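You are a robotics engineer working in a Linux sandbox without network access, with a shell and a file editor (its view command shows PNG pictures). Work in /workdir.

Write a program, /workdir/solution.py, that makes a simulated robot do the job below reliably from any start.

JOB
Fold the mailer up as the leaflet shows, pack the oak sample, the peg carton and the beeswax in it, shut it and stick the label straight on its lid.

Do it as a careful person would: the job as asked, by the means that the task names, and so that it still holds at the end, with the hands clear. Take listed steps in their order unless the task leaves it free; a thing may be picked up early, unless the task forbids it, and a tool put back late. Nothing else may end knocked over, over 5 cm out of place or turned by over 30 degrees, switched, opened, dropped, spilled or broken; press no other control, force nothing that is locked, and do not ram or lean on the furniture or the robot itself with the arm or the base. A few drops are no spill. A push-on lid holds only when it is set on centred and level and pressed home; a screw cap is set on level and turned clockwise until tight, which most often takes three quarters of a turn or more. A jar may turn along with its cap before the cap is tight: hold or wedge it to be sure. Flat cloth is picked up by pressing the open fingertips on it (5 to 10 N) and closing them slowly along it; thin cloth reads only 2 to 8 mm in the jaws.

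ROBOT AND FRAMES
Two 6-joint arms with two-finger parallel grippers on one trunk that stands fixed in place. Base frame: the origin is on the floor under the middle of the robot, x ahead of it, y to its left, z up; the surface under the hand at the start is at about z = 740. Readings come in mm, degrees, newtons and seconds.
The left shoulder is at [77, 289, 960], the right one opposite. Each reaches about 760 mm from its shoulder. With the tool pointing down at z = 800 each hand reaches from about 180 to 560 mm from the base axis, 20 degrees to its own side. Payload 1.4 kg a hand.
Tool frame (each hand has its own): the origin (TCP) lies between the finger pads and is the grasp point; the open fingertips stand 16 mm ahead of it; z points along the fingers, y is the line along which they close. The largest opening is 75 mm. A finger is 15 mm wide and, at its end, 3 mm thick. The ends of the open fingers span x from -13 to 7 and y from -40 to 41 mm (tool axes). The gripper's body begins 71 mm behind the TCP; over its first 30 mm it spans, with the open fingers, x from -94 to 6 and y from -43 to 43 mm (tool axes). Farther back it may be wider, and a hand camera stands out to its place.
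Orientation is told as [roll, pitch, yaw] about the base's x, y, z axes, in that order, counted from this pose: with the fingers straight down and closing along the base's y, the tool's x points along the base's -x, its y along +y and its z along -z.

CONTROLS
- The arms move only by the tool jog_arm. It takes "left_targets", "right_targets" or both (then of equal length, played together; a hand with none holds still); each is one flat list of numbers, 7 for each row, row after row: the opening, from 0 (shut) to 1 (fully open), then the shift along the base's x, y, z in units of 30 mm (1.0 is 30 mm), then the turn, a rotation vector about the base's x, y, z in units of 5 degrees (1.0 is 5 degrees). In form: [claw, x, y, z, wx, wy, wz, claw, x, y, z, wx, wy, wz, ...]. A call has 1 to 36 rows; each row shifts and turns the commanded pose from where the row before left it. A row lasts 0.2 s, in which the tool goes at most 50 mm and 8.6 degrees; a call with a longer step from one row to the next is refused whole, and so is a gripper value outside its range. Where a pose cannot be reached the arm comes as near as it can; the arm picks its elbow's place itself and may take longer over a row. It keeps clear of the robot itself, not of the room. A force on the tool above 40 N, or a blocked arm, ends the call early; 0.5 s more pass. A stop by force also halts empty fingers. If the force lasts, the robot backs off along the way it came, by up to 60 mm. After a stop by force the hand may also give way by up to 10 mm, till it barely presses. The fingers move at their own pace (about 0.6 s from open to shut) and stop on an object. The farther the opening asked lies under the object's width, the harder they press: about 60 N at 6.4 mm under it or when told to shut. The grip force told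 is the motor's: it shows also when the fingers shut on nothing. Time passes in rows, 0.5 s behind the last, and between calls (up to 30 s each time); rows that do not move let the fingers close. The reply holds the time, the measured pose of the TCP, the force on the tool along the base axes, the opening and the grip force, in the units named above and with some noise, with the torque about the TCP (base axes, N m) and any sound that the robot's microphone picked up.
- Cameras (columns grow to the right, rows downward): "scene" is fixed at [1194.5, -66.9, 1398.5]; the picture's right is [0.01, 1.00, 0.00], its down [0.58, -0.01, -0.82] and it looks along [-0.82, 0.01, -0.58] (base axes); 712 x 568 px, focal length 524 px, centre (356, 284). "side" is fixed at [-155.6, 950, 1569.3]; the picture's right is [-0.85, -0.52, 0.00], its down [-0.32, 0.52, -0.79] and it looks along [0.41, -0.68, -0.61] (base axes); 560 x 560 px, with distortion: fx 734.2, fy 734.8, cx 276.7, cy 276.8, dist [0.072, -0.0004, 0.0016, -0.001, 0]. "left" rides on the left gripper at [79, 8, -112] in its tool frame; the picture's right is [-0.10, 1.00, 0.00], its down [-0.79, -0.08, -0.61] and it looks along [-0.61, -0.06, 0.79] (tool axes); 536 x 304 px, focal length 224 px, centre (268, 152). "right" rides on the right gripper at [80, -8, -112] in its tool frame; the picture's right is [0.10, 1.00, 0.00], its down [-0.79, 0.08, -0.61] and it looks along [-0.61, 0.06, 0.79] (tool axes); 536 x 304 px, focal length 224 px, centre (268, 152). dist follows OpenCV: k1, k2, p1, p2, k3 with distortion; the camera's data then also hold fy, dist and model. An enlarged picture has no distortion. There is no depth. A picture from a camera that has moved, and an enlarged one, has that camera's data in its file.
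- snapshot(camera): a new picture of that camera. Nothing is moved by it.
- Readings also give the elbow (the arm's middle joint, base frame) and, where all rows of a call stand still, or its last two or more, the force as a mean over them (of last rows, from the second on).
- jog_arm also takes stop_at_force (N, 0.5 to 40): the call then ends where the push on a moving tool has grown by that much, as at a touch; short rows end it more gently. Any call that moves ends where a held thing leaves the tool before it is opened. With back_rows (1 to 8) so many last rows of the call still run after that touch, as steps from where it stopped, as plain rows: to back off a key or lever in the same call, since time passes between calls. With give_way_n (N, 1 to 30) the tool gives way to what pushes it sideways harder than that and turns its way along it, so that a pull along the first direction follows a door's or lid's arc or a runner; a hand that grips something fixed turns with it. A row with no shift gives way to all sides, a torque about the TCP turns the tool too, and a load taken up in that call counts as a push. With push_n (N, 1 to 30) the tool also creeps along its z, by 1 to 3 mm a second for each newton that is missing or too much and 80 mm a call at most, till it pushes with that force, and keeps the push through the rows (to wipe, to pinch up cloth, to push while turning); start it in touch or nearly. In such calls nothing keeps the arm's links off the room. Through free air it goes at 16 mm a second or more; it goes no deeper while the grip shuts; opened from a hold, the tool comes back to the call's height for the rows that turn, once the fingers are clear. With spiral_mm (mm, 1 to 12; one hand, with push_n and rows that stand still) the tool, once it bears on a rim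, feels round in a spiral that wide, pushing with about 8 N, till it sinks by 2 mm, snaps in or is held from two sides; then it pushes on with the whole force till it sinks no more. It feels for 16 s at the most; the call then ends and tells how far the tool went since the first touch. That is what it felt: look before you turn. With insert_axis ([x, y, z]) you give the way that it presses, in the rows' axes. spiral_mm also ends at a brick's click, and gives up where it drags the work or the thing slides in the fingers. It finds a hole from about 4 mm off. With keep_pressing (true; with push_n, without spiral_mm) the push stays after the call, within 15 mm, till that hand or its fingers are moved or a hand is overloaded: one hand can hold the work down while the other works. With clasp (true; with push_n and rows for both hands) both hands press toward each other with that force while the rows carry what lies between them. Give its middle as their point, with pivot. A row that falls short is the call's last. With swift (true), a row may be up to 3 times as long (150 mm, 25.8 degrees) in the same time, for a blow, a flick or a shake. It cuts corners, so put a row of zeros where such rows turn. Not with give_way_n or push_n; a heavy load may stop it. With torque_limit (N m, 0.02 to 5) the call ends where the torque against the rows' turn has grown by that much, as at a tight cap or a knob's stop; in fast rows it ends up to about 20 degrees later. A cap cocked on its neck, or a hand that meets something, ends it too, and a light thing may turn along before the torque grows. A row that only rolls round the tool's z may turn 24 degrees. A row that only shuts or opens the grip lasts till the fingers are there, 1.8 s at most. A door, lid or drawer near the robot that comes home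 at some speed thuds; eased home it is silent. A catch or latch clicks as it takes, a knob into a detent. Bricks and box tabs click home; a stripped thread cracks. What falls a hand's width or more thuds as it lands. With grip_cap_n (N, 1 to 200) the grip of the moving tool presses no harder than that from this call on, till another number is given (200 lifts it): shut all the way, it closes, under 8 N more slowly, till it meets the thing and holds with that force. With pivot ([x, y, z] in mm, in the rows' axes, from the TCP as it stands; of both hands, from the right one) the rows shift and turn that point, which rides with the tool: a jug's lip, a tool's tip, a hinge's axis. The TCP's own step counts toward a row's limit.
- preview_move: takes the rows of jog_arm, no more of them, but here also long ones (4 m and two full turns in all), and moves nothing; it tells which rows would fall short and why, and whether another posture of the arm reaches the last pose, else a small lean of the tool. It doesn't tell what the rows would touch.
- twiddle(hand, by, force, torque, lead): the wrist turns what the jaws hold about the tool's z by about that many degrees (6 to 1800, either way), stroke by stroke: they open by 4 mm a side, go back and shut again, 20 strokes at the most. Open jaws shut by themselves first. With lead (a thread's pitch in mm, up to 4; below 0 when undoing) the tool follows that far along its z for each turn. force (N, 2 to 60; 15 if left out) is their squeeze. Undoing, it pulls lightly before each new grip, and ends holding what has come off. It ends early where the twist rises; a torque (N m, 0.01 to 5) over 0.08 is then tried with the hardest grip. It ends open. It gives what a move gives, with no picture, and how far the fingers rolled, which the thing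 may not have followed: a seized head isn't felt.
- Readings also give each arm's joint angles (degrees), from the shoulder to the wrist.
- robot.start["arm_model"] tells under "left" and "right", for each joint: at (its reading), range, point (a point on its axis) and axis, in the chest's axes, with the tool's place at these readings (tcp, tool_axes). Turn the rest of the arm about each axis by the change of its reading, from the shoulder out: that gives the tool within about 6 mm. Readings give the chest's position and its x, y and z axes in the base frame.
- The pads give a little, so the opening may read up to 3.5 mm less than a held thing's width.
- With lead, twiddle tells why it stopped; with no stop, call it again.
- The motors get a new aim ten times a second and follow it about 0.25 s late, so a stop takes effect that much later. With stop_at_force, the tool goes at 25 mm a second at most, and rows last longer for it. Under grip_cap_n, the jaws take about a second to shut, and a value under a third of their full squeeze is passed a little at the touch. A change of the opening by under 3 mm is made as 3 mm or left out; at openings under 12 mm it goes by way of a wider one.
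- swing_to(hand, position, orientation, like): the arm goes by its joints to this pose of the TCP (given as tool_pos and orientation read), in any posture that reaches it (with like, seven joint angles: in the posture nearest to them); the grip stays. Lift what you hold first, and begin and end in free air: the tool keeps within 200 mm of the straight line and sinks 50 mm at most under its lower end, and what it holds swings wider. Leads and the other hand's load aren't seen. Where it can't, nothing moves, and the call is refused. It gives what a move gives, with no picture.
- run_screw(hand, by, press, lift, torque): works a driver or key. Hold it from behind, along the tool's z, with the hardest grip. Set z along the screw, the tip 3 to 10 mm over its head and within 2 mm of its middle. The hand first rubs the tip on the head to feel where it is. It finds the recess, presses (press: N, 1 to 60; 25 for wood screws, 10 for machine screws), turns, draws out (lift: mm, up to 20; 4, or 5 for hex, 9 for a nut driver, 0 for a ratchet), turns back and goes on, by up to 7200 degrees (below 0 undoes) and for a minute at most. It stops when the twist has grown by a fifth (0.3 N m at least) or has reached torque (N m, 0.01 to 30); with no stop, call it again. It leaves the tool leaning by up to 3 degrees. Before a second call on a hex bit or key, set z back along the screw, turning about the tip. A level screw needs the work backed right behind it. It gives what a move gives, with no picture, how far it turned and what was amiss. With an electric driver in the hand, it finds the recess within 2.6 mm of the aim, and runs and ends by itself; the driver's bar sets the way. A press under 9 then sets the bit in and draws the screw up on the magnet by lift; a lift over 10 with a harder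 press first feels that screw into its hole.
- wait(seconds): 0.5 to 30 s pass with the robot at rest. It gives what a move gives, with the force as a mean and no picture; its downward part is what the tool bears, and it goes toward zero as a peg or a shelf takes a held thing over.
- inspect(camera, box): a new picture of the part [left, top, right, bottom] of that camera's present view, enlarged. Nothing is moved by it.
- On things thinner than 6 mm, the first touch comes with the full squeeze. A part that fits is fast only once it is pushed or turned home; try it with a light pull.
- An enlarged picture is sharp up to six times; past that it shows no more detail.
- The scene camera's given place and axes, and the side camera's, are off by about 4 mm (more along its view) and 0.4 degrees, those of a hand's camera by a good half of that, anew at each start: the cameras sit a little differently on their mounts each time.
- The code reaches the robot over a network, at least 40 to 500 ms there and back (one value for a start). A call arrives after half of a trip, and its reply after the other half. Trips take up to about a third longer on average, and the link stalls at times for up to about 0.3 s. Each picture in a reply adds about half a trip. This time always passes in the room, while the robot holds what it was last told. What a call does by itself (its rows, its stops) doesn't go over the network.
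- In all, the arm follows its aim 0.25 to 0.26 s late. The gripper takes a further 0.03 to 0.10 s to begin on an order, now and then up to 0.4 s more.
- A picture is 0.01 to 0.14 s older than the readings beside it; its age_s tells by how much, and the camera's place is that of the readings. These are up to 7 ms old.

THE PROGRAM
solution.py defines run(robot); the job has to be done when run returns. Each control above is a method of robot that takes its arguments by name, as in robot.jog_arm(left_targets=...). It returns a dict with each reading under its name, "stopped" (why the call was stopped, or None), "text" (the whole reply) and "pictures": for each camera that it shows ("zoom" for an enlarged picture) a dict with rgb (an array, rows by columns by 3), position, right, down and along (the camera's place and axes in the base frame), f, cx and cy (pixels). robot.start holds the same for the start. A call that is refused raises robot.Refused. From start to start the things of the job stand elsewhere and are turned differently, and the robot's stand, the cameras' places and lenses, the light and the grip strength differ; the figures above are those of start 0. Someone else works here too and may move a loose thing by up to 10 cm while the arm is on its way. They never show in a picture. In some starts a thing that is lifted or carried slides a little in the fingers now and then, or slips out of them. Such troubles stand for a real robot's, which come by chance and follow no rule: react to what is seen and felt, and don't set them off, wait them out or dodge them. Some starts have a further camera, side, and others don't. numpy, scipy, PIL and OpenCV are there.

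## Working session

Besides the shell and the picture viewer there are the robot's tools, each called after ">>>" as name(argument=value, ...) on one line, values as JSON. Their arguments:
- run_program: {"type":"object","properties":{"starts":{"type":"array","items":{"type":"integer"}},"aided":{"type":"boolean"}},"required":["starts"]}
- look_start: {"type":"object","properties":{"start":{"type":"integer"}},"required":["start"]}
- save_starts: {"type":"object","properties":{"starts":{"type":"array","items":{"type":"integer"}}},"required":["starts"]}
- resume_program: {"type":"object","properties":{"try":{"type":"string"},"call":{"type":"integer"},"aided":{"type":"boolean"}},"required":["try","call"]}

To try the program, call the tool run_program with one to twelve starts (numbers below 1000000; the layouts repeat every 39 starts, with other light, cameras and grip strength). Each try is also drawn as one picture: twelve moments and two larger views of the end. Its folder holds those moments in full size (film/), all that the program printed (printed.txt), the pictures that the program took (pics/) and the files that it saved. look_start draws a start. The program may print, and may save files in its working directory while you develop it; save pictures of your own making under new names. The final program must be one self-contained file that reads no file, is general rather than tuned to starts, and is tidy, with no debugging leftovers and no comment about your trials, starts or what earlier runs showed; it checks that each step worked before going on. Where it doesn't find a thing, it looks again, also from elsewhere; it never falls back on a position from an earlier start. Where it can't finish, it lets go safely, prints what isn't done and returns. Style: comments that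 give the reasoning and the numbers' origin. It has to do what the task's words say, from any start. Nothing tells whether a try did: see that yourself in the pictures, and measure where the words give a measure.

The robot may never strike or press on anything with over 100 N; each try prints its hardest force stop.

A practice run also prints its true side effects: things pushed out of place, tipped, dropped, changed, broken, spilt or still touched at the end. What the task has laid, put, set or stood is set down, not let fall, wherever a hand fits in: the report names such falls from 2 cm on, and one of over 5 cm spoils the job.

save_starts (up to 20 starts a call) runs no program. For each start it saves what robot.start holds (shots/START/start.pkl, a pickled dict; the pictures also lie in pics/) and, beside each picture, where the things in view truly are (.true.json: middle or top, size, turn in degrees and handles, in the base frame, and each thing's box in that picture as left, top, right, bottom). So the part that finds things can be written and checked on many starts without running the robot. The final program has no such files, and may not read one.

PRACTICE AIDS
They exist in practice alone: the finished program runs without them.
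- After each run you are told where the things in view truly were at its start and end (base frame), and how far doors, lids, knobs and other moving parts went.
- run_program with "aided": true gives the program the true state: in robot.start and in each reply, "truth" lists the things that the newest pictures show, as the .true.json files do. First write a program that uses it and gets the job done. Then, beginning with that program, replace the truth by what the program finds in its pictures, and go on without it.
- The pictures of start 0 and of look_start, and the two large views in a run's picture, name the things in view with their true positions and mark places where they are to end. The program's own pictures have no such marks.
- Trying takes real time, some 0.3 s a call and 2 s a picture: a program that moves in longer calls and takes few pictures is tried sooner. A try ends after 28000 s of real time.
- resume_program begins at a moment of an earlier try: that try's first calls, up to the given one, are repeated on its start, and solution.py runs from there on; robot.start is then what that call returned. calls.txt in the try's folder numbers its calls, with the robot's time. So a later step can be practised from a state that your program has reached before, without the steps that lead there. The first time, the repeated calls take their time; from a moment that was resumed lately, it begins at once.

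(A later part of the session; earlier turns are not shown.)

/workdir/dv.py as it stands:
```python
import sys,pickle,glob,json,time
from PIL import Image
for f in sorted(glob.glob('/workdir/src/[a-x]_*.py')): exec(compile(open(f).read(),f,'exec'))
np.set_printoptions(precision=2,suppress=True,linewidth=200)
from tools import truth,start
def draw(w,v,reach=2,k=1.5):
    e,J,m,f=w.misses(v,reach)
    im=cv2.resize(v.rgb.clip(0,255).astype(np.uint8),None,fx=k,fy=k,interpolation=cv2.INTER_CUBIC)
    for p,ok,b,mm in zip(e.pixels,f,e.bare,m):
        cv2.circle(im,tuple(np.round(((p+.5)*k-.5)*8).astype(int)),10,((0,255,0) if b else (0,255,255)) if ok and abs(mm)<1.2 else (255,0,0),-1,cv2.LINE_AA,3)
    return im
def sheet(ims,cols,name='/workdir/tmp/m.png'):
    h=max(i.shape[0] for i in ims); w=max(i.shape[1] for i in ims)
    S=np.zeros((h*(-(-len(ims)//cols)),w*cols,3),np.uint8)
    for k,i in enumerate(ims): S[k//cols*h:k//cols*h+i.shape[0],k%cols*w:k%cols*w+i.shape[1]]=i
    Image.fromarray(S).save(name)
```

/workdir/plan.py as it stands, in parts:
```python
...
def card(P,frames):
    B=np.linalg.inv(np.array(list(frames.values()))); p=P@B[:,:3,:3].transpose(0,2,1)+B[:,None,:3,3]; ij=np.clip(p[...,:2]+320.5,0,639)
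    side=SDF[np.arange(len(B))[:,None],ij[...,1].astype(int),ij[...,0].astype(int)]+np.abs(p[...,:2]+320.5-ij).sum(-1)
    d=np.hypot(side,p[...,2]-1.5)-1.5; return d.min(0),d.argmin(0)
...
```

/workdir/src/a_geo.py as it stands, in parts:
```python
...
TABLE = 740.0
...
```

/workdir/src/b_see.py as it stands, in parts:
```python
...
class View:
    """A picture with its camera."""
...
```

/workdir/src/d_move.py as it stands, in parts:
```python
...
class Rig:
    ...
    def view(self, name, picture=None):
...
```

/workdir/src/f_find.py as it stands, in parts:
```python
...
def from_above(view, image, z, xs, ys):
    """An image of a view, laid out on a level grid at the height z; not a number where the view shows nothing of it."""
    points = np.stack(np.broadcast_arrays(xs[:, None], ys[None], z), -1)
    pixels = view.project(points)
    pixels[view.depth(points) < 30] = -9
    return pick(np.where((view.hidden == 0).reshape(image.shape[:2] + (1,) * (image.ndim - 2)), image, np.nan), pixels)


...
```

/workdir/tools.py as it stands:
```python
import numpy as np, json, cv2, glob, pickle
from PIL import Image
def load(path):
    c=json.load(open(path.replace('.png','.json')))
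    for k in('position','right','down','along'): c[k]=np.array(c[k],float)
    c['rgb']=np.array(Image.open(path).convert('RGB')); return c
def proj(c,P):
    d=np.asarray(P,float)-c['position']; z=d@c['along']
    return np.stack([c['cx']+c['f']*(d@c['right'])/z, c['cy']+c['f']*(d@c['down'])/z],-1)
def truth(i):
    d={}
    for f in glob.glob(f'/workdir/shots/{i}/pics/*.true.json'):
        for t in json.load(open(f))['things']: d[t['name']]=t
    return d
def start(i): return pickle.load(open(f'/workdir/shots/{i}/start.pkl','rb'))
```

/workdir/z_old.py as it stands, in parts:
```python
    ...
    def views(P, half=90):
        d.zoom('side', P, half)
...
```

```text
truly, at the start (base frame, mm): mailer middle [271.0, 93.0, 741.0], turned -94.0 degrees; oak sample middle [461.0, 371.0, 748.0], turned -39.0 degrees; mailer inside top [275.0, 93.0, 743.0], turned -94.0 degrees; peg carton middle [351.0, 403.0, 748.0], turned -92.0 degrees; beeswax middle [337.0, 497.0, 748.0], turned -69.0 degrees; label middle [397.0, -247.0, 815.0], turned -119.0 degrees; mailer right outer wall middle [263.0, -35.0, 741.0], turned to -0.0 degrees (shut 90.0, open 0.0); mailer left inner wall middle [284.0, 296.0, 741.0], turned to 0.0 degrees (shut 90.0, open 0.0); mailer right back ear middle [356.0, -29.0, 741.0], turned to 0.0 degrees (shut 90.0, open 0.0); mailer right wall top middle [261.0, -72.0, 741.0], turned to 0.0 degrees (shut 90.0, open 0.0); mailer back wall middle [365.0, 87.0, 741.0], turned to -0.0 degrees (shut 90.0, open 0.0); mailer right front ear middle [172.0, -17.0, 741.0], turned to -0.0 degrees (shut 90.0, open 0.0); mailer left wall top middle [282.0, 259.0, 741.0], turned to 0.0 degrees (shut 90.0, open 0.0); mailer front wall middle [178.0, 99.0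, 741.0], turned to -0.0 degrees (shut 90.0, open 0.0); mailer right inner wall middle [259.0, -109.0, 741.0], turned to 0.0 degrees (shut 90.0, open 0.0); mailer left outer wall middle [279.0, 221.0, 741.0], turned to -0.0 degrees (shut 90.0, open 0.0)
truly, at the end (base frame, mm): mailer middle [271.0, 93.0, 741.0], turned -94.0 degrees; oak sample middle [461.0, 371.0, 748.0], turned -39.0 degrees; mailer inside top [275.0, 93.0, 743.0], turned -94.0 degrees; peg carton middle [351.0, 403.0, 748.0], turned -92.0 degrees; beeswax middle [337.0, 497.0, 748.0], turned -69.0 degrees; label middle [397.0, -247.0, 815.0], turned -119.0 degrees; mailer left back ear middle [371.0, 204.0, 741.0], turned to 0.0 degrees (shut 90.0, open 0.0); mailer right back ear middle [356.0, -29.0, 741.0], turned to 0.0 degrees (shut 90.0, open 0.0); mailer left outer wall middle [279.0, 221.0, 741.0], turned to -0.0 degrees (shut 90.0, open 0.0); mailer right wall top middle [261.0, -72.0, 741.0], turned to 0.0 degrees (shut 90.0, open 0.0); mailer right outer wall middle [263.0, -35.0, 741.0], turned to -0.0 degrees (shut 90.0, open 0.0); mailer right inner wall middle [259.0, -109.0, 741.0], turned to 0.0 degrees (shut 90.0, open 0.0); mailer left wall top middle [282.0, 259.0, 741.0], turned to 0.0 degrees (shut 90.0, open 0.0); mailer back wall middle [365.0, 87.0, 741.0], turned to -0.0 degrees (shut 90.0, open 0.0); mailer left inner wall middle [284.0, 296.0, 741.0], turned to 0.0 degrees (shut 90.0, open 0.0); mailer right lid wing middle [450.0, -26.0, 741.0], turned to 0.0 degrees (shut 90.0, open 0.0)
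truly, parts that move: mailer right outer wall turns from 90 (shut) to 0 (open) degrees: -0 at the start, -0 to -0 on the way, -0 at the end; mailer left inner wall turns from 90 (shut) to 0 (open) degrees: 0 at the start, 0 to 0 on the way, 0 at the end; mailer right back ear turns from 90 (shut) to 0 (open) degrees: 0 at the start, 0 to 0 on the way, 0 at the end; mailer right wall top turns from 90 (shut) to 0 (open) degrees: 0 at the start, 0 to 0 on the way, 0 at the end; mailer back wall turns from 90 (shut) to 0 (open) degrees: -0 at the start, -0 to -0 on the way, -0 at the end; mailer right front ear turns from 90 (shut) to 0 (open) degrees: -0 at the start, -0 to -0 on the way, -0 at the end; mailer left wall top turns from 90 (shut) to 0 (open) degrees: 0 at the start, 0 to 0 on the way, 0 at the end; mailer front wall turns from 90 (shut) to 0 (open) degrees: -0 at the start, -0 to -0 on the way, -0 at the end

start 48: the program ran to its end; ended at 34 s after 27 calls; force stops 0; side effects: none; picture: runs/056_start48/film.png
truly, at the start (base frame, mm): mailer middle [403.0, 6.0, 741.0], turned -109.0 degrees; oak sample middle [360.0, 247.0, 748.0], turned 64.0 degrees; mailer inside top [407.0, 5.0, 743.0], turned -109.0 degrees; peg carton middle [572.0, 336.0, 748.0], turned 71.0 degrees; beeswax middle [589.0, 137.0, 748.0], turned -68.0 degrees; label middle [500.0, -325.0, 815.0], turned -85.0 degrees; mailer left front ear middle [353.0, 146.0, 741.0], turned to -0.0 degrees (shut 90.0, open 0.0); mailer left wall top middle [456.0, 163.0, 741.0], turned to 0.0 degrees (shut 90.0, open 0.0); mailer left outer wall middle [444.0, 127.0, 741.0], turned to -0.0 degrees (shut 90.0, open 0.0); mailer left inner wall middle [468.0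, 198.0, 741.0], turned to 0.0 degrees (shut 90.0, open 0.0); mailer right front ear middle [279.0, -75.0, 741.0], turned to -0.0 degrees (shut 90.0, open 0.0); mailer front wall middle [315.0, 36.0, 741.0], turned to 0.0 degrees (shut 90.0, open 0.0); mailer right wall top middle [350.0, -151.0, 741.0], turned to 0.0 degrees (shut 90.0, open 0.0); mailer right outer wall middle [362.0, -115.0, 741.0], turned to -0.0 degrees (shut 90.0, open 0.0); mailer right inner wall middle [338.0, -186.0, 741.0], turned to 0.0 degrees (shut 90.0, open 0.0); mailer left back ear middle [528.0, 87.0, 741.0], turned to 0.0 degrees (shut 90.0, open 0.0)
truly, at the end (base frame, mm): mailer middle [403.0, 6.0, 741.0], turned -109.0 degrees; oak sample middle [360.0, 247.0, 748.0], turned 64.0 degrees; mailer inside top [407.0, 5.0, 743.0], turned -109.0 degrees; peg carton middle [572.0, 336.0, 748.0], turned 71.0 degrees; beeswax middle [589.0, 137.0, 748.0], turned -68.0 degrees; label middle [500.0, -325.0, 815.0], turned -85.0 degrees; mailer right outer wall middle [362.0, -115.0, 741.0], turned to -0.0 degrees (shut 90.0, open 0.0); mailer left outer wall middle [444.0, 127.0, 741.0], turned to -0.0 degrees (shut 90.0, open 0.0); mailer left front ear middle [353.0, 146.0, 741.0], turned to -0.0 degrees (shut 90.0, open 0.0); mailer right back ear middle [453.0, -134.0, 741.0], turned to 0.0 degrees (shut 90.0, open 0.0); mailer right wall top middle [350.0, -151.0, 741.0], turned to 0.0 degrees (shut 90.0, open 0.0); mailer left wall top middle [456.0, 163.0, 741.0], turned to 0.0 degrees (shut 90.0, open 0.0); mailer right inner wall middle [338.0, -186.0, 741.0], turned to 0.0 degrees (shut 90.0, open 0.0); mailer left inner wall middle [468.0, 198.0, 741.0], turned to 0.0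 degrees (shut 90.0, open 0.0); mailer front wall middle [315.0, 36.0, 741.0], turned to 0.0 degrees (shut 90.0, open 0.0); mailer right front ear middle [279.0, -75.0, 741.0], turned to -0.0 degrees (shut 90.0, open 0.0)
truly, parts that move: mailer left front ear turns from 90 (shut) to 0 (open) degrees: -0 at the start, -0 to -0 on the way, -0 at the end; mailer left wall top turns from 90 (shut) to 0 (open) degrees: 0 at the start, 0 to 0 on the way, 0 at the end; mailer left outer wall turns from 90 (shut) to 0 (open) degrees: -0 at the start, -0 to -0 on the way, -0 at the end; mailer left inner wall turns from 90 (shut) to 0 (open) degrees: 0 at the start, 0 to 0 on the way, 0 at the end; mailer right front ear turns from 90 (shut) to 0 (open) degrees: -0 at the start, -0 to -0 on the way, -0 at the end; mailer front wall turns from 90 (shut) to 0 (open) degrees: 0 at the start, 0 to 0 on the way, 0 at the end; mailer right wall top turns from 90 (shut) to 0 (open) degrees: 0 at the start, 0 to 0 on the way, 0 at the end; mailer right outer wall turns from 90 (shut) to 0 (open) degrees: -0 at the start, -0 to -0 on the way, -0 at the end

start 50: the program ran to its end; ended at 25 s after 27 calls; force stops 0; side effects: none; picture: runs/056_start50/film.png
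truly, at the start (base frame, mm): mailer middle [263.0, 101.0, 741.0], turned -96.0 degrees; oak sample middle [515.0, 300.0, 748.0], turned -84.0 degrees; mailer inside top [267.0, 100.0, 743.0], turned -96.0 degrees; peg carton middle [315.0, 410.0, 748.0], turned 17.0 degrees; beeswax middle [427.0, 307.0, 748.0], turned -133.0 degrees; label middle [419.0, -313.0, 815.0], turned -119.0 degrees; mailer right outer wall middle [249.0, -26.0, 741.0], turned to -0.0 degrees (shut 90.0, open 0.0); mailer right wall top middle [245.0, -64.0, 741.0], turned to 0.0 degrees (shut 90.0, open 0.0); mailer right back ear middle [342.0, -24.0, 741.0], turned to 0.0 degrees (shut 90.0, open 0.0); mailer left wall top middle [280.0, 266.0, 741.0], turned to 0.0 degrees (shut 90.0, open 0.0); mailer left outer wall middle [276.0, 228.0, 741.0], turned to -0.0 degrees (shut 90.0, open 0.0); mailer left inner wall middle [284.0, 303.0, 741.0], turned to 0.0 degrees (shut 90.0, open 0.0); mailer right front ear middle [159.0, -5.0, 741.0], turned to -0.0 degrees (shut 90.0, open 0.0); mailer right inner wall middle [241.0, -101.0, 741.0], turned to 0.0 degrees (shut 90.0, open 0.0); mailer back wall middle [356.0, 91.0, 741.0], turned to -0.0 degrees (shut 90.0, open 0.0); mailer left back ear middle [366.0, 207.0, 741.0], turned to 0.0 degrees (shut 90.0, open 0.0)
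truly, at the end (base frame, mm): mailer middle [263.0, 101.0, 741.0], turned -96.0 degrees; oak sample middle [515.0, 300.0, 748.0], turned -84.0 degrees; mailer inside top [267.0, 100.0, 743.0], turned -96.0 degrees; peg carton middle [315.0, 410.0, 748.0], turned 17.0 degrees; beeswax middle [427.0, 307.0, 748.0], turned -133.0 degrees; label middle [419.0, -313.0, 815.0], turned -119.0 degrees; mailer left back ear middle [366.0, 207.0, 741.0], turned to 0.0 degrees (shut 90.0, open 0.0); mailer right back ear middle [342.0, -24.0, 741.0], turned to 0.0 degrees (shut 90.0, open 0.0); mailer left outer wall middle [276.0, 228.0, 741.0], turned to -0.0 degrees (shut 90.0, open 0.0); mailer right wall top middle [245.0, -64.0, 741.0], turned to 0.0 degrees (shut 90.0, open 0.0); mailer back wall middle [356.0, 91.0, 741.0], turned to -0.0 degrees (shut 90.0, open 0.0); mailer right inner wall middle [241.0, -101.0, 741.0], turned to 0.0 degrees (shut 90.0, open 0.0); mailer right outer wall middle [249.0, -26.0, 741.0], turned to -0.0 degrees (shut 90.0, open 0.0); mailer left wall top middle [280.0, 266.0, 741.0], turned to 0.0 degrees (shut 90.0, open 0.0); mailer right lid wing middle [436.0, -26.0, 741.0], turned to 0.0 degrees (shut 90.0, open 0.0); mailer left lid wing middle [458.0, 189.0, 741.0], turned to 0.0 degrees (shut 90.0, open 0.0)
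truly, parts that move: mailer right outer wall turns from 90 (shut) to 0 (open) degrees: -0 at the start, -0 to -0 on the way, -0 at the end; mailer right wall top turns from 90 (shut) to 0 (open) degrees: 0 at the start, 0 to 0 on the way, 0 at the end; mailer right back ear turns from 90 (shut) to 0 (open) degrees: 0 at the start, 0 to 0 on the way, 0 at the end; mailer left wall top turns from 90 (shut) to 0 (open) degrees: 0 at the start, 0 to 0 on the way, 0 at the end; mailer left outer wall turns from 90 (shut) to 0 (open) degrees: -0 at the start, -0 to -0 on the way, -0 at the end; mailer left inner wall turns from 90 (shut) to 0 (open) degrees: 0 at the start, 0 to 0 on the way, 0 at the end; mailer right front ear turns from 90 (shut) to 0 (open) degrees: -0 at the start, -0 to -0 on the way, -0 at the end; mailer right inner wall turns from 90 (shut) to 0 (open) degrees: 0 at the start, 0 to 0 on the way, 0 at the end

start 52: the program ran to its end; ended at 31 s after 27 calls; force stops 0; side effects: none; picture: runs/056_start52/film.png
truly, at the start (base frame, mm): mailer middle [428.0, -89.0, 741.0], turned -120.0 degrees; oak sample middle [493.0, 318.0, 748.0], turned 53.0 degrees; mailer inside top [432.0, -91.0, 743.0], turned -120.0 degrees; peg carton middle [447.0, 157.0, 748.0], turned -123.0 degrees; beeswax middle [322.0, 268.0, 748.0], turned 103.0 degrees; label middle [386.0, -508.0, 815.0], turned -81.0 degrees; label feeder middle [418.0, -503.0, 777.0], turned -81.0 degrees; mailer right inner wall middle [326.0, -265.0, 741.0], turned to 0.0 degrees (shut 90.0, open 0.0); mailer right wall top middle [345.0, -232.0, 741.0], turned to 0.0 degrees (shut 90.0, open 0.0); mailer right back ear middle [449.0, -236.0, 741.0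], turned to 0.0 degrees (shut 90.0, open 0.0); mailer right lid wing middle [534.0, -275.0, 741.0], turned to 0.0 degrees (shut 90.0, open 0.0); mailer right outer wall middle [364.0, -200.0, 741.0], turned to -0.0 degrees (shut 90.0, open 0.0); mailer right front ear middle [290.0, -143.0, 741.0], turned to -0.0 degrees (shut 90.0, open 0.0)
truly, at the end (base frame, mm): mailer middle [428.0, -89.0, 741.0], turned -120.0 degrees; oak sample middle [493.0, 318.0, 748.0], turned 53.0 degrees; mailer inside top [432.0, -91.0, 743.0], turned -120.0 degrees; peg carton middle [447.0, 157.0, 748.0], turned -123.0 degrees; beeswax middle [322.0, 268.0, 748.0], turned 103.0 degrees; label middle [386.0, -508.0, 815.0], turned -81.0 degrees; mailer left front ear middle [407.0, 58.0, 741.0], turned to -0.0 degrees (shut 90.0, open 0.0); mailer right back ear middle [449.0, -236.0, 741.0], turned to 0.0 degrees (shut 90.0, open 0.0); mailer right outer wall middle [364.0, -200.0, 741.0], turned to -0.0 degrees (shut 90.0, open 0.0); mailer left outer wall middle [492.0, 22.0, 741.0], turned to -0.0 degrees (shut 90.0, open 0.0); mailer left wall top middle [512.0, 54.0, 741.0], turned to 0.0 degrees (shut 90.0, open 0.0); mailer right wall top middle [345.0, -232.0, 741.0], turned to 0.0 degrees (shut 90.0, open 0.0); mailer back wall middle [509.0, -136.0, 741.0], turned to -0.0 degrees (shut 90.0, open 0.0); mailer left inner wall middle [530.0, 87.0, 741.0], turned to 0.0 degrees (shut 90.0, open 0.0); mailer right inner wall middle [326.0, -265.0, 741.0], turned to 0.0 degrees (shut 90.0, open 0.0); mailer front wall middle [348.0, -42.0, 741.0], turned to 0.0 degrees (shut 90.0, open 0.0)
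truly, parts that move: mailer right inner wall turns from 90 (shut) to 0 (open) degrees: 0 at the start, 0 to 0 on the way, 0 at the end; mailer right wall top turns from 90 (shut) to 0 (open) degrees: 0 at the start, 0 to 0 on the way, 0 at the end; mailer right back ear turns from 90 (shut) to 0 (open) degrees: 0 at the start, 0 to 0 on the way, 0 at the end; mailer right lid wing turns from 90 (shut) to 0 (open) degrees: 0 at the start, 0 to 0 on the way, 0 at the end; mailer right outer wall turns from 90 (shut) to 0 (open) degrees: -0 at the start, -0 to -0 on the way, -0 at the end; mailer right front ear turns from 90 (shut) to 0 (open) degrees: -0 at the start, -0 to -0 on the way, -0 at the end; mailer back wall turns from 90 (shut) to 0 (open) degrees: -0 at the start, -0 to -0 on the way, -0 at the end; mailer lid turns from 90 (shut) to 0 (open) degrees: -0 at the start, -0 to -0 on the way, -0 at the end

start 54: the program ran to its end; ended at 41 s after 27 calls; force stops 0; side effects: none; picture: runs/056_start54/film.png
truly, at the start (base frame, mm): mailer middle [338.0, -95.0, 741.0], turned -109.0 degrees; oak sample middle [497.0, 258.0, 748.0], turned -14.0 degrees; mailer inside top [342.0, -97.0, 743.0], turned -109.0 degrees; peg carton middle [363.0, 281.0, 748.0], turned 0.0 degrees; beeswax middle [386.0, 187.0, 748.0], turned -5.0 degrees; label middle [460.0, -405.0, 815.0], turned -112.0 degrees; mailer front wall middle [250.0, -65.0, 741.0], turned to 0.0 degrees (shut 90.0, open 0.0); mailer right front ear middle [213.0, -175.0, 741.0], turned to -0.0 degrees (shut 90.0, open 0.0); mailer right outer wall middle [296.0, -216.0, 741.0], turned to -0.0 degrees (shut 90.0, open 0.0); mailer left front ear middle [289.0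, 45.0, 741.0], turned to -0.0 degrees (shut 90.0, open 0.0); mailer left outer wall middle [380.0, 26.0, 741.0], turned to -0.0 degrees (shut 90.0, open 0.0); mailer right wall top middle [284.0, -252.0, 741.0], turned to 0.0 degrees (shut 90.0, open 0.0); mailer back wall middle [427.0, -126.0, 741.0], turned to -0.0 degrees (shut 90.0, open 0.0); mailer right back ear middle [387.0, -235.0, 741.0], turned to 0.0 degrees (shut 90.0, open 0.0); mailer right inner wall middle [272.0, -287.0, 741.0], turned to 0.0 degrees (shut 90.0, open 0.0); mailer left wall top middle [392.0, 61.0, 741.0], turned to 0.0 degrees (shut 90.0, open 0.0)
truly, at the end (base frame, mm): mailer middle [338.0, -95.0, 741.0], turned -109.0 degrees; oak sample middle [497.0, 258.0, 748.0], turned -14.0 degrees; mailer inside top [342.0, -97.0, 743.0], turned -109.0 degrees; peg carton middle [363.0, 281.0, 748.0], turned 0.0 degrees; beeswax middle [386.0, 187.0, 748.0], turned -5.0 degrees; label middle [460.0, -405.0, 815.0], turned -112.0 degrees; mailer right outer wall middle [296.0, -216.0, 741.0], turned to -0.0 degrees (shut 90.0, open 0.0); mailer left front ear middle [289.0, 45.0, 741.0], turned to -0.0 degrees (shut 90.0, open 0.0); mailer left outer wall middle [380.0, 26.0, 741.0], turned to -0.0 degrees (shut 90.0, open 0.0); mailer left wall top middle [392.0, 61.0, 741.0], turned to 0.0 degrees (shut 90.0, open 0.0); mailer right back ear middle [387.0, -235.0, 741.0], turned to 0.0 degrees (shut 90.0, open 0.0); mailer right wall top middle [284.0, -252.0, 741.0], turned to 0.0 degrees (shut 90.0, open 0.0); mailer left inner wall middle [404.0, 97.0, 741.0], turned to 0.0 degrees (shut 90.0, open 0.0); mailer right inner wall middle [272.0, -287.0, 741.0], turned to 0.0 degrees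 (shut 90.0, open 0.0); mailer back wall middle [427.0, -126.0, 741.0], turned to -0.0 degrees (shut 90.0, open 0.0); mailer right front ear middle [213.0, -175.0, 741.0], turned to -0.0 degrees (shut 90.0, open 0.0)
truly, parts that move: mailer front wall turns from 90 (shut) to 0 (open) degrees: 0 at the start, 0 to 0 on the way, 0 at the end; mailer right front ear turns from 90 (shut) to 0 (open) degrees: -0 at the start, -0 to -0 on the way, -0 at the end; mailer right outer wall turns from 90 (shut) to 0 (open) degrees: -0 at the start, -0 to -0 on the way, -0 at the end; mailer left front ear turns from 90 (shut) to 0 (open) degrees: -0 at the start, -0 to -0 on the way, -0 at the end; mailer left outer wall turns from 90 (shut) to 0 (open) degrees: -0 at the start, -0 to -0 on the way, -0 at the end; mailer right wall top turns from 90 (shut) to 0 (open) degrees: 0 at the start, 0 to 0 on the way, 0 at the end; mailer back wall turns from 90 (shut) to 0 (open) degrees: -0 at the start, -0 to -0 on the way, -0 at the end; mailer right back ear turns from 90 (shut) to 0 (open) degrees: 0 at the start, 0 to 0 on the way, 0 at the end

start 55: the program ran to its end; ended at 24 s after 27 calls; force stops 0; side effects: none; picture: runs/056_start55/film.png
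truly, at the start (base frame, mm): mailer middle [424.0, -99.0, 741.0], turned -89.0 degrees; oak sample middle [545.0, 312.0, 748.0], turned -171.0 degrees; mailer inside top [428.0, -99.0, 743.0], turned -89.0 degrees; peg carton middle [301.0, 313.0, 748.0], turned -142.0 degrees; beeswax middle [489.0, 189.0, 748.0], turned -122.0 degrees; label middle [284.0, -401.0, 815.0], turned -88.0 degrees; mailer front wall middle [331.0, -101.0, 741.0], turned to 0.0 degrees (shut 90.0, open 0.0); mailer left front ear middle [330.0, 16.0, 741.0], turned to -0.0 degrees (shut 90.0, open 0.0); mailer right front ear middle [335.0, -217.0, 741.0], turned to -0.0 degrees (shut 90.0, open 0.0); mailer left outer wall middle [422.0, 29.0, 741.0], turned to -0.0 degrees (shut 90.0, open 0.0); mailer right outer wall middle [427.0, -227.0, 741.0], turned to -0.0 degrees (shut 90.0, open 0.0); mailer left wall top middle [421.0, 67.0, 741.0], turned to 0.0 degrees (shut 90.0, open 0.0); mailer right wall top middle [428.0, -264.0, 741.0], turned to 0.0 degrees (shut 90.0, open 0.0); mailer back wall middle [518.0, -97.0, 741.0], turned to -0.0 degrees (shut 90.0, open 0.0); mailer left inner wall middle [420.0, 104.0, 741.0], turned to 0.0 degrees (shut 90.0, open 0.0); mailer left back ear middle [514.0, 20.0, 741.0], turned to 0.0 degrees (shut 90.0, open 0.0)
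truly, at the end (base frame, mm): mailer middle [424.0, -99.0, 741.0], turned -89.0 degrees; oak sample middle [545.0, 312.0, 748.0], turned -171.0 degrees; mailer inside top [428.0, -99.0, 743.0], turned -89.0 degrees; peg carton middle [301.0, 313.0, 748.0], turned -142.0 degrees; beeswax middle [489.0, 189.0, 748.0], turned -122.0 degrees; label middle [284.0, -401.0, 815.0], turned -88.0 degrees; mailer left wall top middle [421.0, 67.0, 741.0], turned to 0.0 degrees (shut 90.0, open 0.0); mailer right outer wall middle [427.0, -227.0, 741.0], turned to -0.0 degrees (shut 90.0, open 0.0); mailer left outer wall middle [422.0, 29.0, 741.0], turned to -0.0 degrees (shut 90.0, open 0.0); mailer left inner wall middle [420.0, 104.0, 741.0], turned to 0.0 degrees (shut 90.0, open 0.0); mailer right wall top middle [428.0, -264.0, 741.0], turned to 0.0 degrees (shut 90.0, open 0.0); mailer right front ear middle [335.0, -217.0, 741.0], turned to -0.0 degrees (shut 90.0, open 0.0); mailer left back ear middle [514.0, 20.0, 741.0], turned to 0.0 degrees (shut 90.0, open 0.0); mailer right back ear middle [519.0, -213.0, 741.0], turned to 0.0 degrees (shut 90.0, open 0.0); mailer right inner wall middle [429.0, -302.0, 741.0], turned to 0.0 degrees (shut 90.0, open 0.0); mailer left front ear middle [330.0, 16.0, 741.0], turned to -0.0 degrees (shut 90.0, open 0.0)
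truly, parts that move: mailer front wall turns from 90 (shut) to 0 (open) degrees: 0 at the start, 0 to 0 on the way, 0 at the end; mailer left front ear turns from 90 (shut) to 0 (open) degrees: -0 at the start, -0 to -0 on the way, -0 at the end; mailer right front ear turns from 90 (shut) to 0 (open) degrees: -0 at the start, -0 to -0 on the way, -0 at the end; mailer left outer wall turns from 90 (shut) to 0 (open) degrees: -0 at the start, -0 to -0 on the way, -0 at the end; mailer right outer wall turns from 90 (shut) to 0 (open) degrees: -0 at the start, -0 to -0 on the way, -0 at the end; mailer left wall top turns from 90 (shut) to 0 (open) degrees: 0 at the start, 0 to 0 on the way, 0 at the end; mailer right wall top turns from 90 (shut) to 0 (open) degrees: 0 at the start, 0 to 0 on the way, 0 at the end; mailer back wall turns from 90 (shut) to 0 (open) degrees: -0 at the start, -0 to -0 on the way, -0 at the end

start 57: the program ran to its end; ended at 33 s after 27 calls; force stops 0; side effects: none; picture: runs/056_start57/film.png
truly, at the start (base frame, mm): mailer middle [303.0, -104.0, 741.0], turned -81.0 degrees; oak sample middle [477.0, 263.0, 748.0], turned 165.0 degrees; mailer inside top [307.0, -103.0, 743.0], turned -81.0 degrees; peg carton middle [382.0, 158.0, 748.0], turned -77.0 degrees; beeswax middle [487.0, 172.0, 748.0], turned 69.0 degrees; label middle [515.0, -392.0, 815.0], turned -53.0 degrees; mailer right outer wall middle [323.0, -230.0, 741.0], turned to -0.0 degrees (shut 90.0, open 0.0); mailer front wall middle [211.0, -119.0, 741.0], turned to -0.0 degrees (shut 90.0, open 0.0); mailer right front ear middle [231.0, -233.0, 741.0], turned to -0.0 degrees (shut 90.0, open 0.0); mailer right wall top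 middle [329.0, -268.0, 741.0], turned to 0.0 degrees (shut 90.0, open 0.0); mailer back wall middle [396.0, -89.0, 741.0], turned to -0.0 degrees (shut 90.0, open 0.0); mailer right back ear middle [413.0, -204.0, 741.0], turned to 0.0 degrees (shut 90.0, open 0.0); mailer right inner wall middle [335.0, -305.0, 741.0], turned to 0.0 degrees (shut 90.0, open 0.0); mailer left outer wall middle [283.0, 22.0, 741.0], turned to -0.0 degrees (shut 90.0, open 0.0); mailer left front ear middle [194.0, -4.0, 741.0], turned to -0.0 degrees (shut 90.0, open 0.0); mailer left back ear middle [376.0, 25.0, 741.0], turned to 0.0 degrees (shut 90.0, open 0.0)
truly, at the end (base frame, mm): mailer middle [303.0, -104.0, 741.0], turned -81.0 degrees; oak sample middle [477.0, 263.0, 748.0], turned 165.0 degrees; mailer inside top [307.0, -103.0, 743.0], turned -81.0 degrees; peg carton middle [382.0, 158.0, 748.0], turned -77.0 degrees; beeswax middle [487.0, 172.0, 748.0], turned 69.0 degrees; label middle [515.0, -392.0, 815.0], turned -53.0 degrees; mailer right outer wall middle [323.0, -230.0, 741.0], turned to -0.0 degrees (shut 90.0, open 0.0); mailer left wall top middle [277.0, 60.0, 741.0], turned to 0.0 degrees (shut 90.0, open 0.0); mailer left back ear middle [376.0, 25.0, 741.0], turned to 0.0 degrees (shut 90.0, open 0.0); mailer left outer wall middle [283.0, 22.0, 741.0], turned to -0.0 degrees (shut 90.0, open 0.0); mailer left inner wall middle [271.0, 97.0, 741.0], turned to 0.0 degrees (shut 90.0, open 0.0); mailer right wall top middle [329.0, -268.0, 741.0], turned to 0.0 degrees (shut 90.0, open 0.0); mailer right back ear middle [413.0, -204.0, 741.0], turned to 0.0 degrees (shut 90.0, open 0.0); mailer right inner wall middle [335.0, -305.0, 741.0], turned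 to 0.0 degrees (shut 90.0, open 0.0); mailer right front ear middle [231.0, -233.0, 741.0], turned to -0.0 degrees (shut 90.0, open 0.0); mailer back wall middle [396.0, -89.0, 741.0], turned to -0.0 degrees (shut 90.0, open 0.0)
truly, parts that move: mailer right outer wall turns from 90 (shut) to 0 (open) degrees: -0 at the start, -0 to -0 on the way, -0 at the end; mailer front wall turns from 90 (shut) to 0 (open) degrees: -0 at the start, -0 to -0 on the way, -0 at the end; mailer right front ear turns from 90 (shut) to 0 (open) degrees: -0 at the start, -0 to -0 on the way, -0 at the end; mailer right wall top turns from 90 (shut) to 0 (open) degrees: 0 at the start, 0 to 0 on the way, 0 at the end; mailer back wall turns from 90 (shut) to 0 (open) degrees: -0 at the start, -0 to -0 on the way, -0 at the end; mailer right back ear turns from 90 (shut) to 0 (open) degrees: 0 at the start, 0 to 0 on the way, 0 at the end; mailer right inner wall turns from 90 (shut) to 0 (open) degrees: 0 at the start, 0 to 0 on the way, 0 at the end; mailer left outer wall turns from 90 (shut) to 0 (open) degrees: -0 at the start, -0 to -0 on the way, -0 at the end

start 62: the program ran to its end; ended at 25 s after 27 calls; force stops 0; side effects: none; picture: runs/056_start62/film.png
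truly, at the start (base frame, mm): mailer middle [463.0, -32.0, 741.0], turned -33.0 degrees; oak sample middle [539.0, 371.0, 748.0], turned -66.0 degrees; mailer inside top [465.0, -29.0, 743.0], turned -33.0 degrees; peg carton middle [343.0, 204.0, 748.0], turned 103.0 degrees; beeswax middle [426.0, 386.0, 748.0], turned -12.0 degrees; label middle [328.0, -346.0, 815.0], turned -69.0 degrees; label feeder middle [359.0, -335.0, 777.0], turned -69.0 degrees; mailer left inner wall middle [293.0, 79.0, 741.0], turned to 0.0 degrees (shut 90.0, open 0.0); mailer left wall top middle [325.0, 58.0, 741.0], turned to -0.0 degrees (shut 90.0, open 0.0); mailer left back ear middle [416.0, 108.0, 741.0], turned to 0.0 degrees (shut 90.0, open 0.0); mailer left outer wall middle [356.0, 38.0, 741.0], turned to -0.0 degrees (shut 90.0, open 0.0); mailer left lid wing middle [475.0, 182.0, 741.0], turned to 0.0 degrees (shut 90.0, open 0.0); mailer left front ear middle [315.0, -46.0, 741.0], turned to -0.0 degrees (shut 90.0, open 0.0); mailer back wall middle [515.0, 46.0, 741.0], turned to -0.0 degrees (shut 90.0, open 0.0); mailer lid middle [565.0, 123.0, 741.0], turned to -0.0 degrees (shut 90.0, open 0.0); mailer right front ear middle [510.0, -173.0, 741.0], turned to -0.0 degrees (shut 90.0, open 0.0)
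truly, at the end (base frame, mm): mailer middle [463.0, -32.0, 741.0], turned -33.0 degrees; oak sample middle [539.0, 371.0, 748.0], turned -66.0 degrees; mailer inside top [465.0, -29.0, 743.0], turned -33.0 degrees; peg carton middle [343.0, 204.0, 748.0], turned 103.0 degrees; beeswax middle [426.0, 386.0, 748.0], turned -12.0 degrees; label middle [328.0, -346.0, 815.0], turned -69.0 degrees; mailer left back ear middle [416.0, 108.0, 741.0], turned to 0.0 degrees (shut 90.0, open 0.0); mailer front wall middle [412.0, -110.0, 741.0], turned to 0.0 degrees (shut 90.0, open 0.0); mailer right front ear middle [510.0, -173.0, 741.0], turned to -0.0 degrees (shut 90.0, open 0.0); mailer left outer wall middle [356.0, 38.0, 741.0], turned to -0.0 degrees (shut 90.0, open 0.0); mailer back wall middle [515.0, 46.0, 741.0], turned to -0.0 degrees (shut 90.0, open 0.0); mailer left lid wing middle [475.0, 182.0, 741.0], turned to 0.0 degrees (shut 90.0, open 0.0); mailer left wall top middle [325.0, 58.0, 741.0], turned to -0.0 degrees (shut 90.0, open 0.0); mailer left inner wall middle [293.0, 79.0, 741.0], turned to 0.0 degrees (shut 90.0, open 0.0); mailer lid middle [565.0, 123.0, 741.0], turned to -0.0 degrees (shut 90.0, open 0.0); mailer right outer wall middle [570.0, -103.0, 741.0], turned to -0.0 degrees (shut 90.0, open 0.0)
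truly, parts that move: mailer left inner wall turns from 90 (shut) to 0 (open) degrees: 0 at the start, 0 to 0 on the way, 0 at the end; mailer left wall top turns from 90 (shut) to 0 (open) degrees: -0 at the start, -0 to -0 on the way, -0 at the end; mailer left back ear turns from 90 (shut) to 0 (open) degrees: 0 at the start, 0 to 0 on the way, 0 at the end; mailer left outer wall turns from 90 (shut) to 0 (open) degrees: -0 at the start, -0 to -0 on the way, -0 at the end; mailer left lid wing turns from 90 (shut) to 0 (open) degrees: 0 at the start, 0 to 0 on the way, 0 at the end; mailer left front ear turns from 90 (shut) to 0 (open) degrees: -0 at the start, -0 to -0 on the way, -0 at the end; mailer back wall turns from 90 (shut) to 0 (open) degrees: -0 at the start, -0 to -0 on the way, -0 at the end; mailer lid turns from 90 (shut) to 0 (open) degrees: -0 at the start, -0 to -0 on the way, -0 at the end

start 66: the program ran to its end; ended at 25 s after 27 calls; force stops 0; side effects: none; picture: runs/056_start66/film.png
truly, at the start (base frame, mm): mailer middle [291.0, 48.0, 741.0], turned -113.0 degrees; oak sample middle [350.0, 464.0, 748.0], turned -171.0 degrees; mailer inside top [295.0, 47.0, 743.0], turned -113.0 degrees; peg carton middle [472.0, 260.0, 748.0], turned 117.0 degrees; beeswax middle [307.0, 375.0, 748.0], turned 157.0 degrees; label middle [378.0, -246.0, 815.0], turned -99.0 degrees; mailer right outer wall middle [240.0, -69.0, 741.0], turned to -0.0 degrees (shut 90.0, open 0.0); mailer front wall middle [205.0, 85.0, 741.0], turned to 0.0 degrees (shut 90.0, open 0.0); mailer back wall middle [377.0, 11.0, 741.0], turned to -0.0 degrees (shut 90.0, open 0.0); mailer right front ear middle [160.0, -22.0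, 741.0], turned to -0.0 degrees (shut 90.0, open 0.0); mailer right back ear middle [330.0, -95.0, 741.0], turned to 0.0 degrees (shut 90.0, open 0.0); mailer right wall top middle [225.0, -104.0, 741.0], turned to 0.0 degrees (shut 90.0, open 0.0); mailer left outer wall middle [342.0, 166.0, 741.0], turned to -0.0 degrees (shut 90.0, open 0.0); mailer right inner wall middle [211.0, -138.0, 741.0], turned to 0.0 degrees (shut 90.0, open 0.0); mailer left front ear middle [252.0, 192.0, 741.0], turned to -0.0 degrees (shut 90.0, open 0.0); mailer left back ear middle [422.0, 119.0, 741.0], turned to 0.0 degrees (shut 90.0, open 0.0)
truly, at the end (base frame, mm): mailer middle [291.0, 48.0, 741.0], turned -113.0 degrees; oak sample middle [350.0, 464.0, 748.0], turned -171.0 degrees; mailer inside top [295.0, 47.0, 743.0], turned -113.0 degrees; peg carton middle [472.0, 260.0, 748.0], turned 117.0 degrees; beeswax middle [307.0, 375.0, 748.0], turned 157.0 degrees; label middle [378.0, -246.0, 815.0], turned -99.0 degrees; mailer left outer wall middle [342.0, 166.0, 741.0], turned to -0.0 degrees (shut 90.0, open 0.0); mailer right back ear middle [330.0, -95.0, 741.0], turned to 0.0 degrees (shut 90.0, open 0.0); mailer left wall top middle [357.0, 201.0, 741.0], turned to 0.0 degrees (shut 90.0, open 0.0); mailer left inner wall middle [371.0, 235.0, 741.0], turned to 0.0 degrees (shut 90.0, open 0.0); mailer left front ear middle [252.0, 192.0, 741.0], turned to -0.0 degrees (shut 90.0, open 0.0); mailer right outer wall middle [240.0, -69.0, 741.0], turned to -0.0 degrees (shut 90.0, open 0.0); mailer right lid wing middle [419.0, -124.0, 741.0], turned to 0.0 degrees (shut 90.0, open 0.0); mailer back wall middle [377.0, 11.0, 741.0], turned to -0.0 degrees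 (shut 90.0, open 0.0); mailer right wall top middle [225.0, -104.0, 741.0], turned to 0.0 degrees (shut 90.0, open 0.0); mailer left back ear middle [422.0, 119.0, 741.0], turned to 0.0 degrees (shut 90.0, open 0.0)
truly, parts that move: mailer right outer wall turns from 90 (shut) to 0 (open) degrees: -0 at the start, -0 to -0 on the way, -0 at the end; mailer front wall turns from 90 (shut) to 0 (open) degrees: 0 at the start, 0 to 0 on the way, 0 at the end; mailer back wall turns from 90 (shut) to 0 (open) degrees: -0 at the start, -0 to -0 on the way, -0 at the end; mailer right front ear turns from 90 (shut) to 0 (open) degrees: -0 at the start, -0 to -0 on the way, -0 at the end; mailer right back ear turns from 90 (shut) to 0 (open) degrees: 0 at the start, 0 to 0 on the way, 0 at the end; mailer right wall top turns from 90 (shut) to 0 (open) degrees: 0 at the start, 0 to 0 on the way, 0 at the end; mailer left outer wall turns from 90 (shut) to 0 (open) degrees: -0 at the start, -0 to -0 on the way, -0 at the end; mailer right inner wall turns from 90 (shut) to 0 (open) degrees: 0 at the start, 0 to 0 on the way, 0 at the end
```

```bash
cd /workdir; for s in 39 42 57; do cat runs/056_start$s/log.txt | cut -c1-150; done; cat > t30.py <<'EOF'
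from dv import *
def load(i,run='056'):
    d=pickle.load(open(glob.glob(f'/workdir/runs/*_start{i}/views.pkl')[-1],'rb')); V=[]
    for s in d['views']:
        v=View.__new__(View); v.__dict__.update(s); v.rgb=v.rgb.astype(np.float32); V.append(v)
    return V,d
STARTS=[39,41,42,44,48,50,52,54,55,57,62,66]
if __name__=='__main__':
    V,d=load(int(sys.argv[1])); print([v.name for v in V])
    sheet([v.rgb.astype(np.uint8) for v in V if v.name=='left']+[v.rgb.astype(np.uint8) for v in V if v.name=='right'][1:7],3)
EOF
python3 t30.py 54
```

```text
blank 0.895637 [np.float64(348.0), np.float64(-182.0), -100]
seen (np.int64(1096), 1270)
seen (np.int64(119), 139)
seen (np.int64(346), 394)
seen (np.int64(423), 471)
seen (np.int64(357), 394)
seen (np.int64(485), 614)
seen (np.int64(254), 292)
seen (np.int64(380), 532)
== cal done at call 27 t=28
blank 0.8761755 [np.float64(456.0), np.float64(-128.0), -100]
seen (np.int64(912), 1368)
seen (np.int64(68), 89)
seen (np.int64(422), 479)
seen (np.int64(394), 482)
seen (np.int64(339), 388)
seen (np.int64(516), 616)
seen (np.int64(353), 381)
seen (np.int64(394), 515)
== cal done at call 27 t=27
blank 0.843084 [np.float64(300.0), np.float64(-104.0), -80]
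seen (np.int64(903), 1266)
seen (np.int64(83), 99)
seen (np.int64(310), 332)
seen (np.int64(396), 436)
seen (np.int64(388), 461)
seen (np.int64(431), 602)
seen (np.int64(395), 491)
seen (np.int64(439), 590)
== cal done at call 27 t=33
['scene', 'right', 'left', 'side', 'left', 'right', 'scene', 'side', 'left', 'right', 'left', 'right', 'left', 'right', 'left', 'right', 'left', 'right', 'left', 'right', 'left', 'right']
```

View /workdir/tmp/m.png

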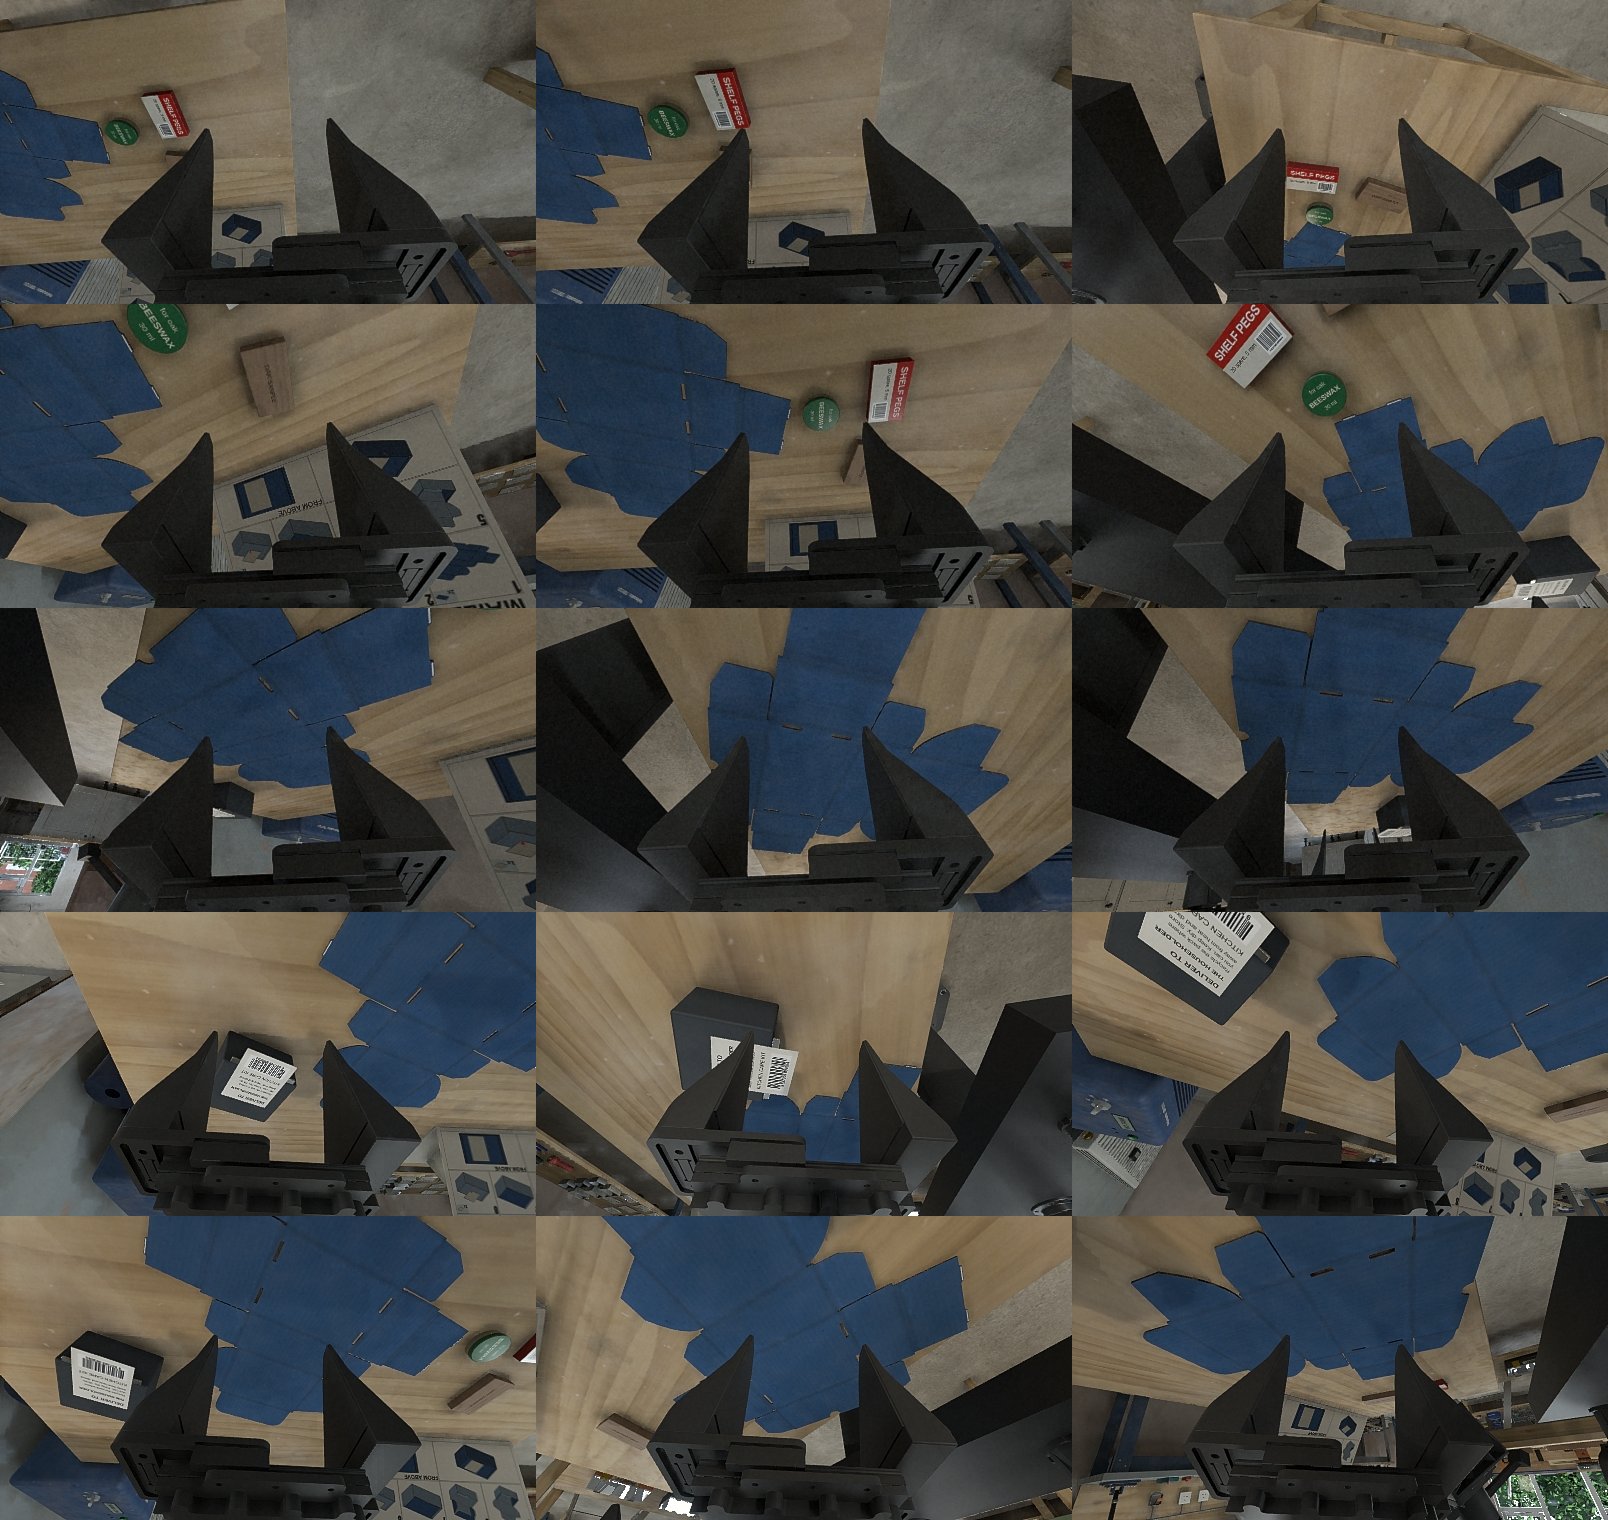

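```bash
cd /workdir; cat > t31.py <<'EOF'
from t30 import *
import warnings; warnings.simplefilter('ignore')
def tones(view):
    """log brightness, redness and yellowness, counted from the table's own"""
    r,g,b=np.log(cv2.GaussianBlur(view.rgb,(0,0),.7)+3).transpose(2,0,1); t=np.dstack([g,r-g,g-b])
    s=from_above(view,t,TABLE,np.arange(250,650,10.),np.arange(-500,500,10.)).reshape(-1,3); s=s[(s[:,1]>.05)&(s[:,1]<.4)&(s[:,2]>.12)&(s[:,1]+s[:,2]>.25)]
    return t-(np.median(s,0) if len(s)>30 else np.nan)
if __name__=='__main__':
  ims=[]; xs,ys=np.arange(800,120,-3.),np.arange(680,-680,-3.)
  for i in map(int,sys.argv[1:]):
    V,d=load(i); A=np.array([from_above(v,tones(v),750,xs,ys) for v in V]); M=np.nanmedian(A,0)
    g=lambda x:np.repeat(np.clip(np.nan_to_num(x)*255+128,0,255).astype(np.uint8)[...,None],3,2)
    A=np.array([from_above(v,tones(v),741,xs,ys) for v in V]); seen=np.isfinite(A[...,0])
    wood=(np.abs(A[...,1])<.06)&(np.abs(A[...,2])<.1)&(A[...,0]>-.9); card=(A[...,1]+A[...,2]<-.7)
    ims+=[g(M[...,0]/2),g(M[...,1]/.4),g(M[...,2]/.6),np.dstack([wood.sum(0)/np.maximum(seen.sum(0),1)*255,seen.sum(0)*8,card.sum(0)/np.maximum(seen.sum(0),1)*255]).astype(np.uint8)]
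  sheet(ims,4)
EOF
python3 t31.py 39 42 44 50 54 57 62 66
```

```text
(no output)
```

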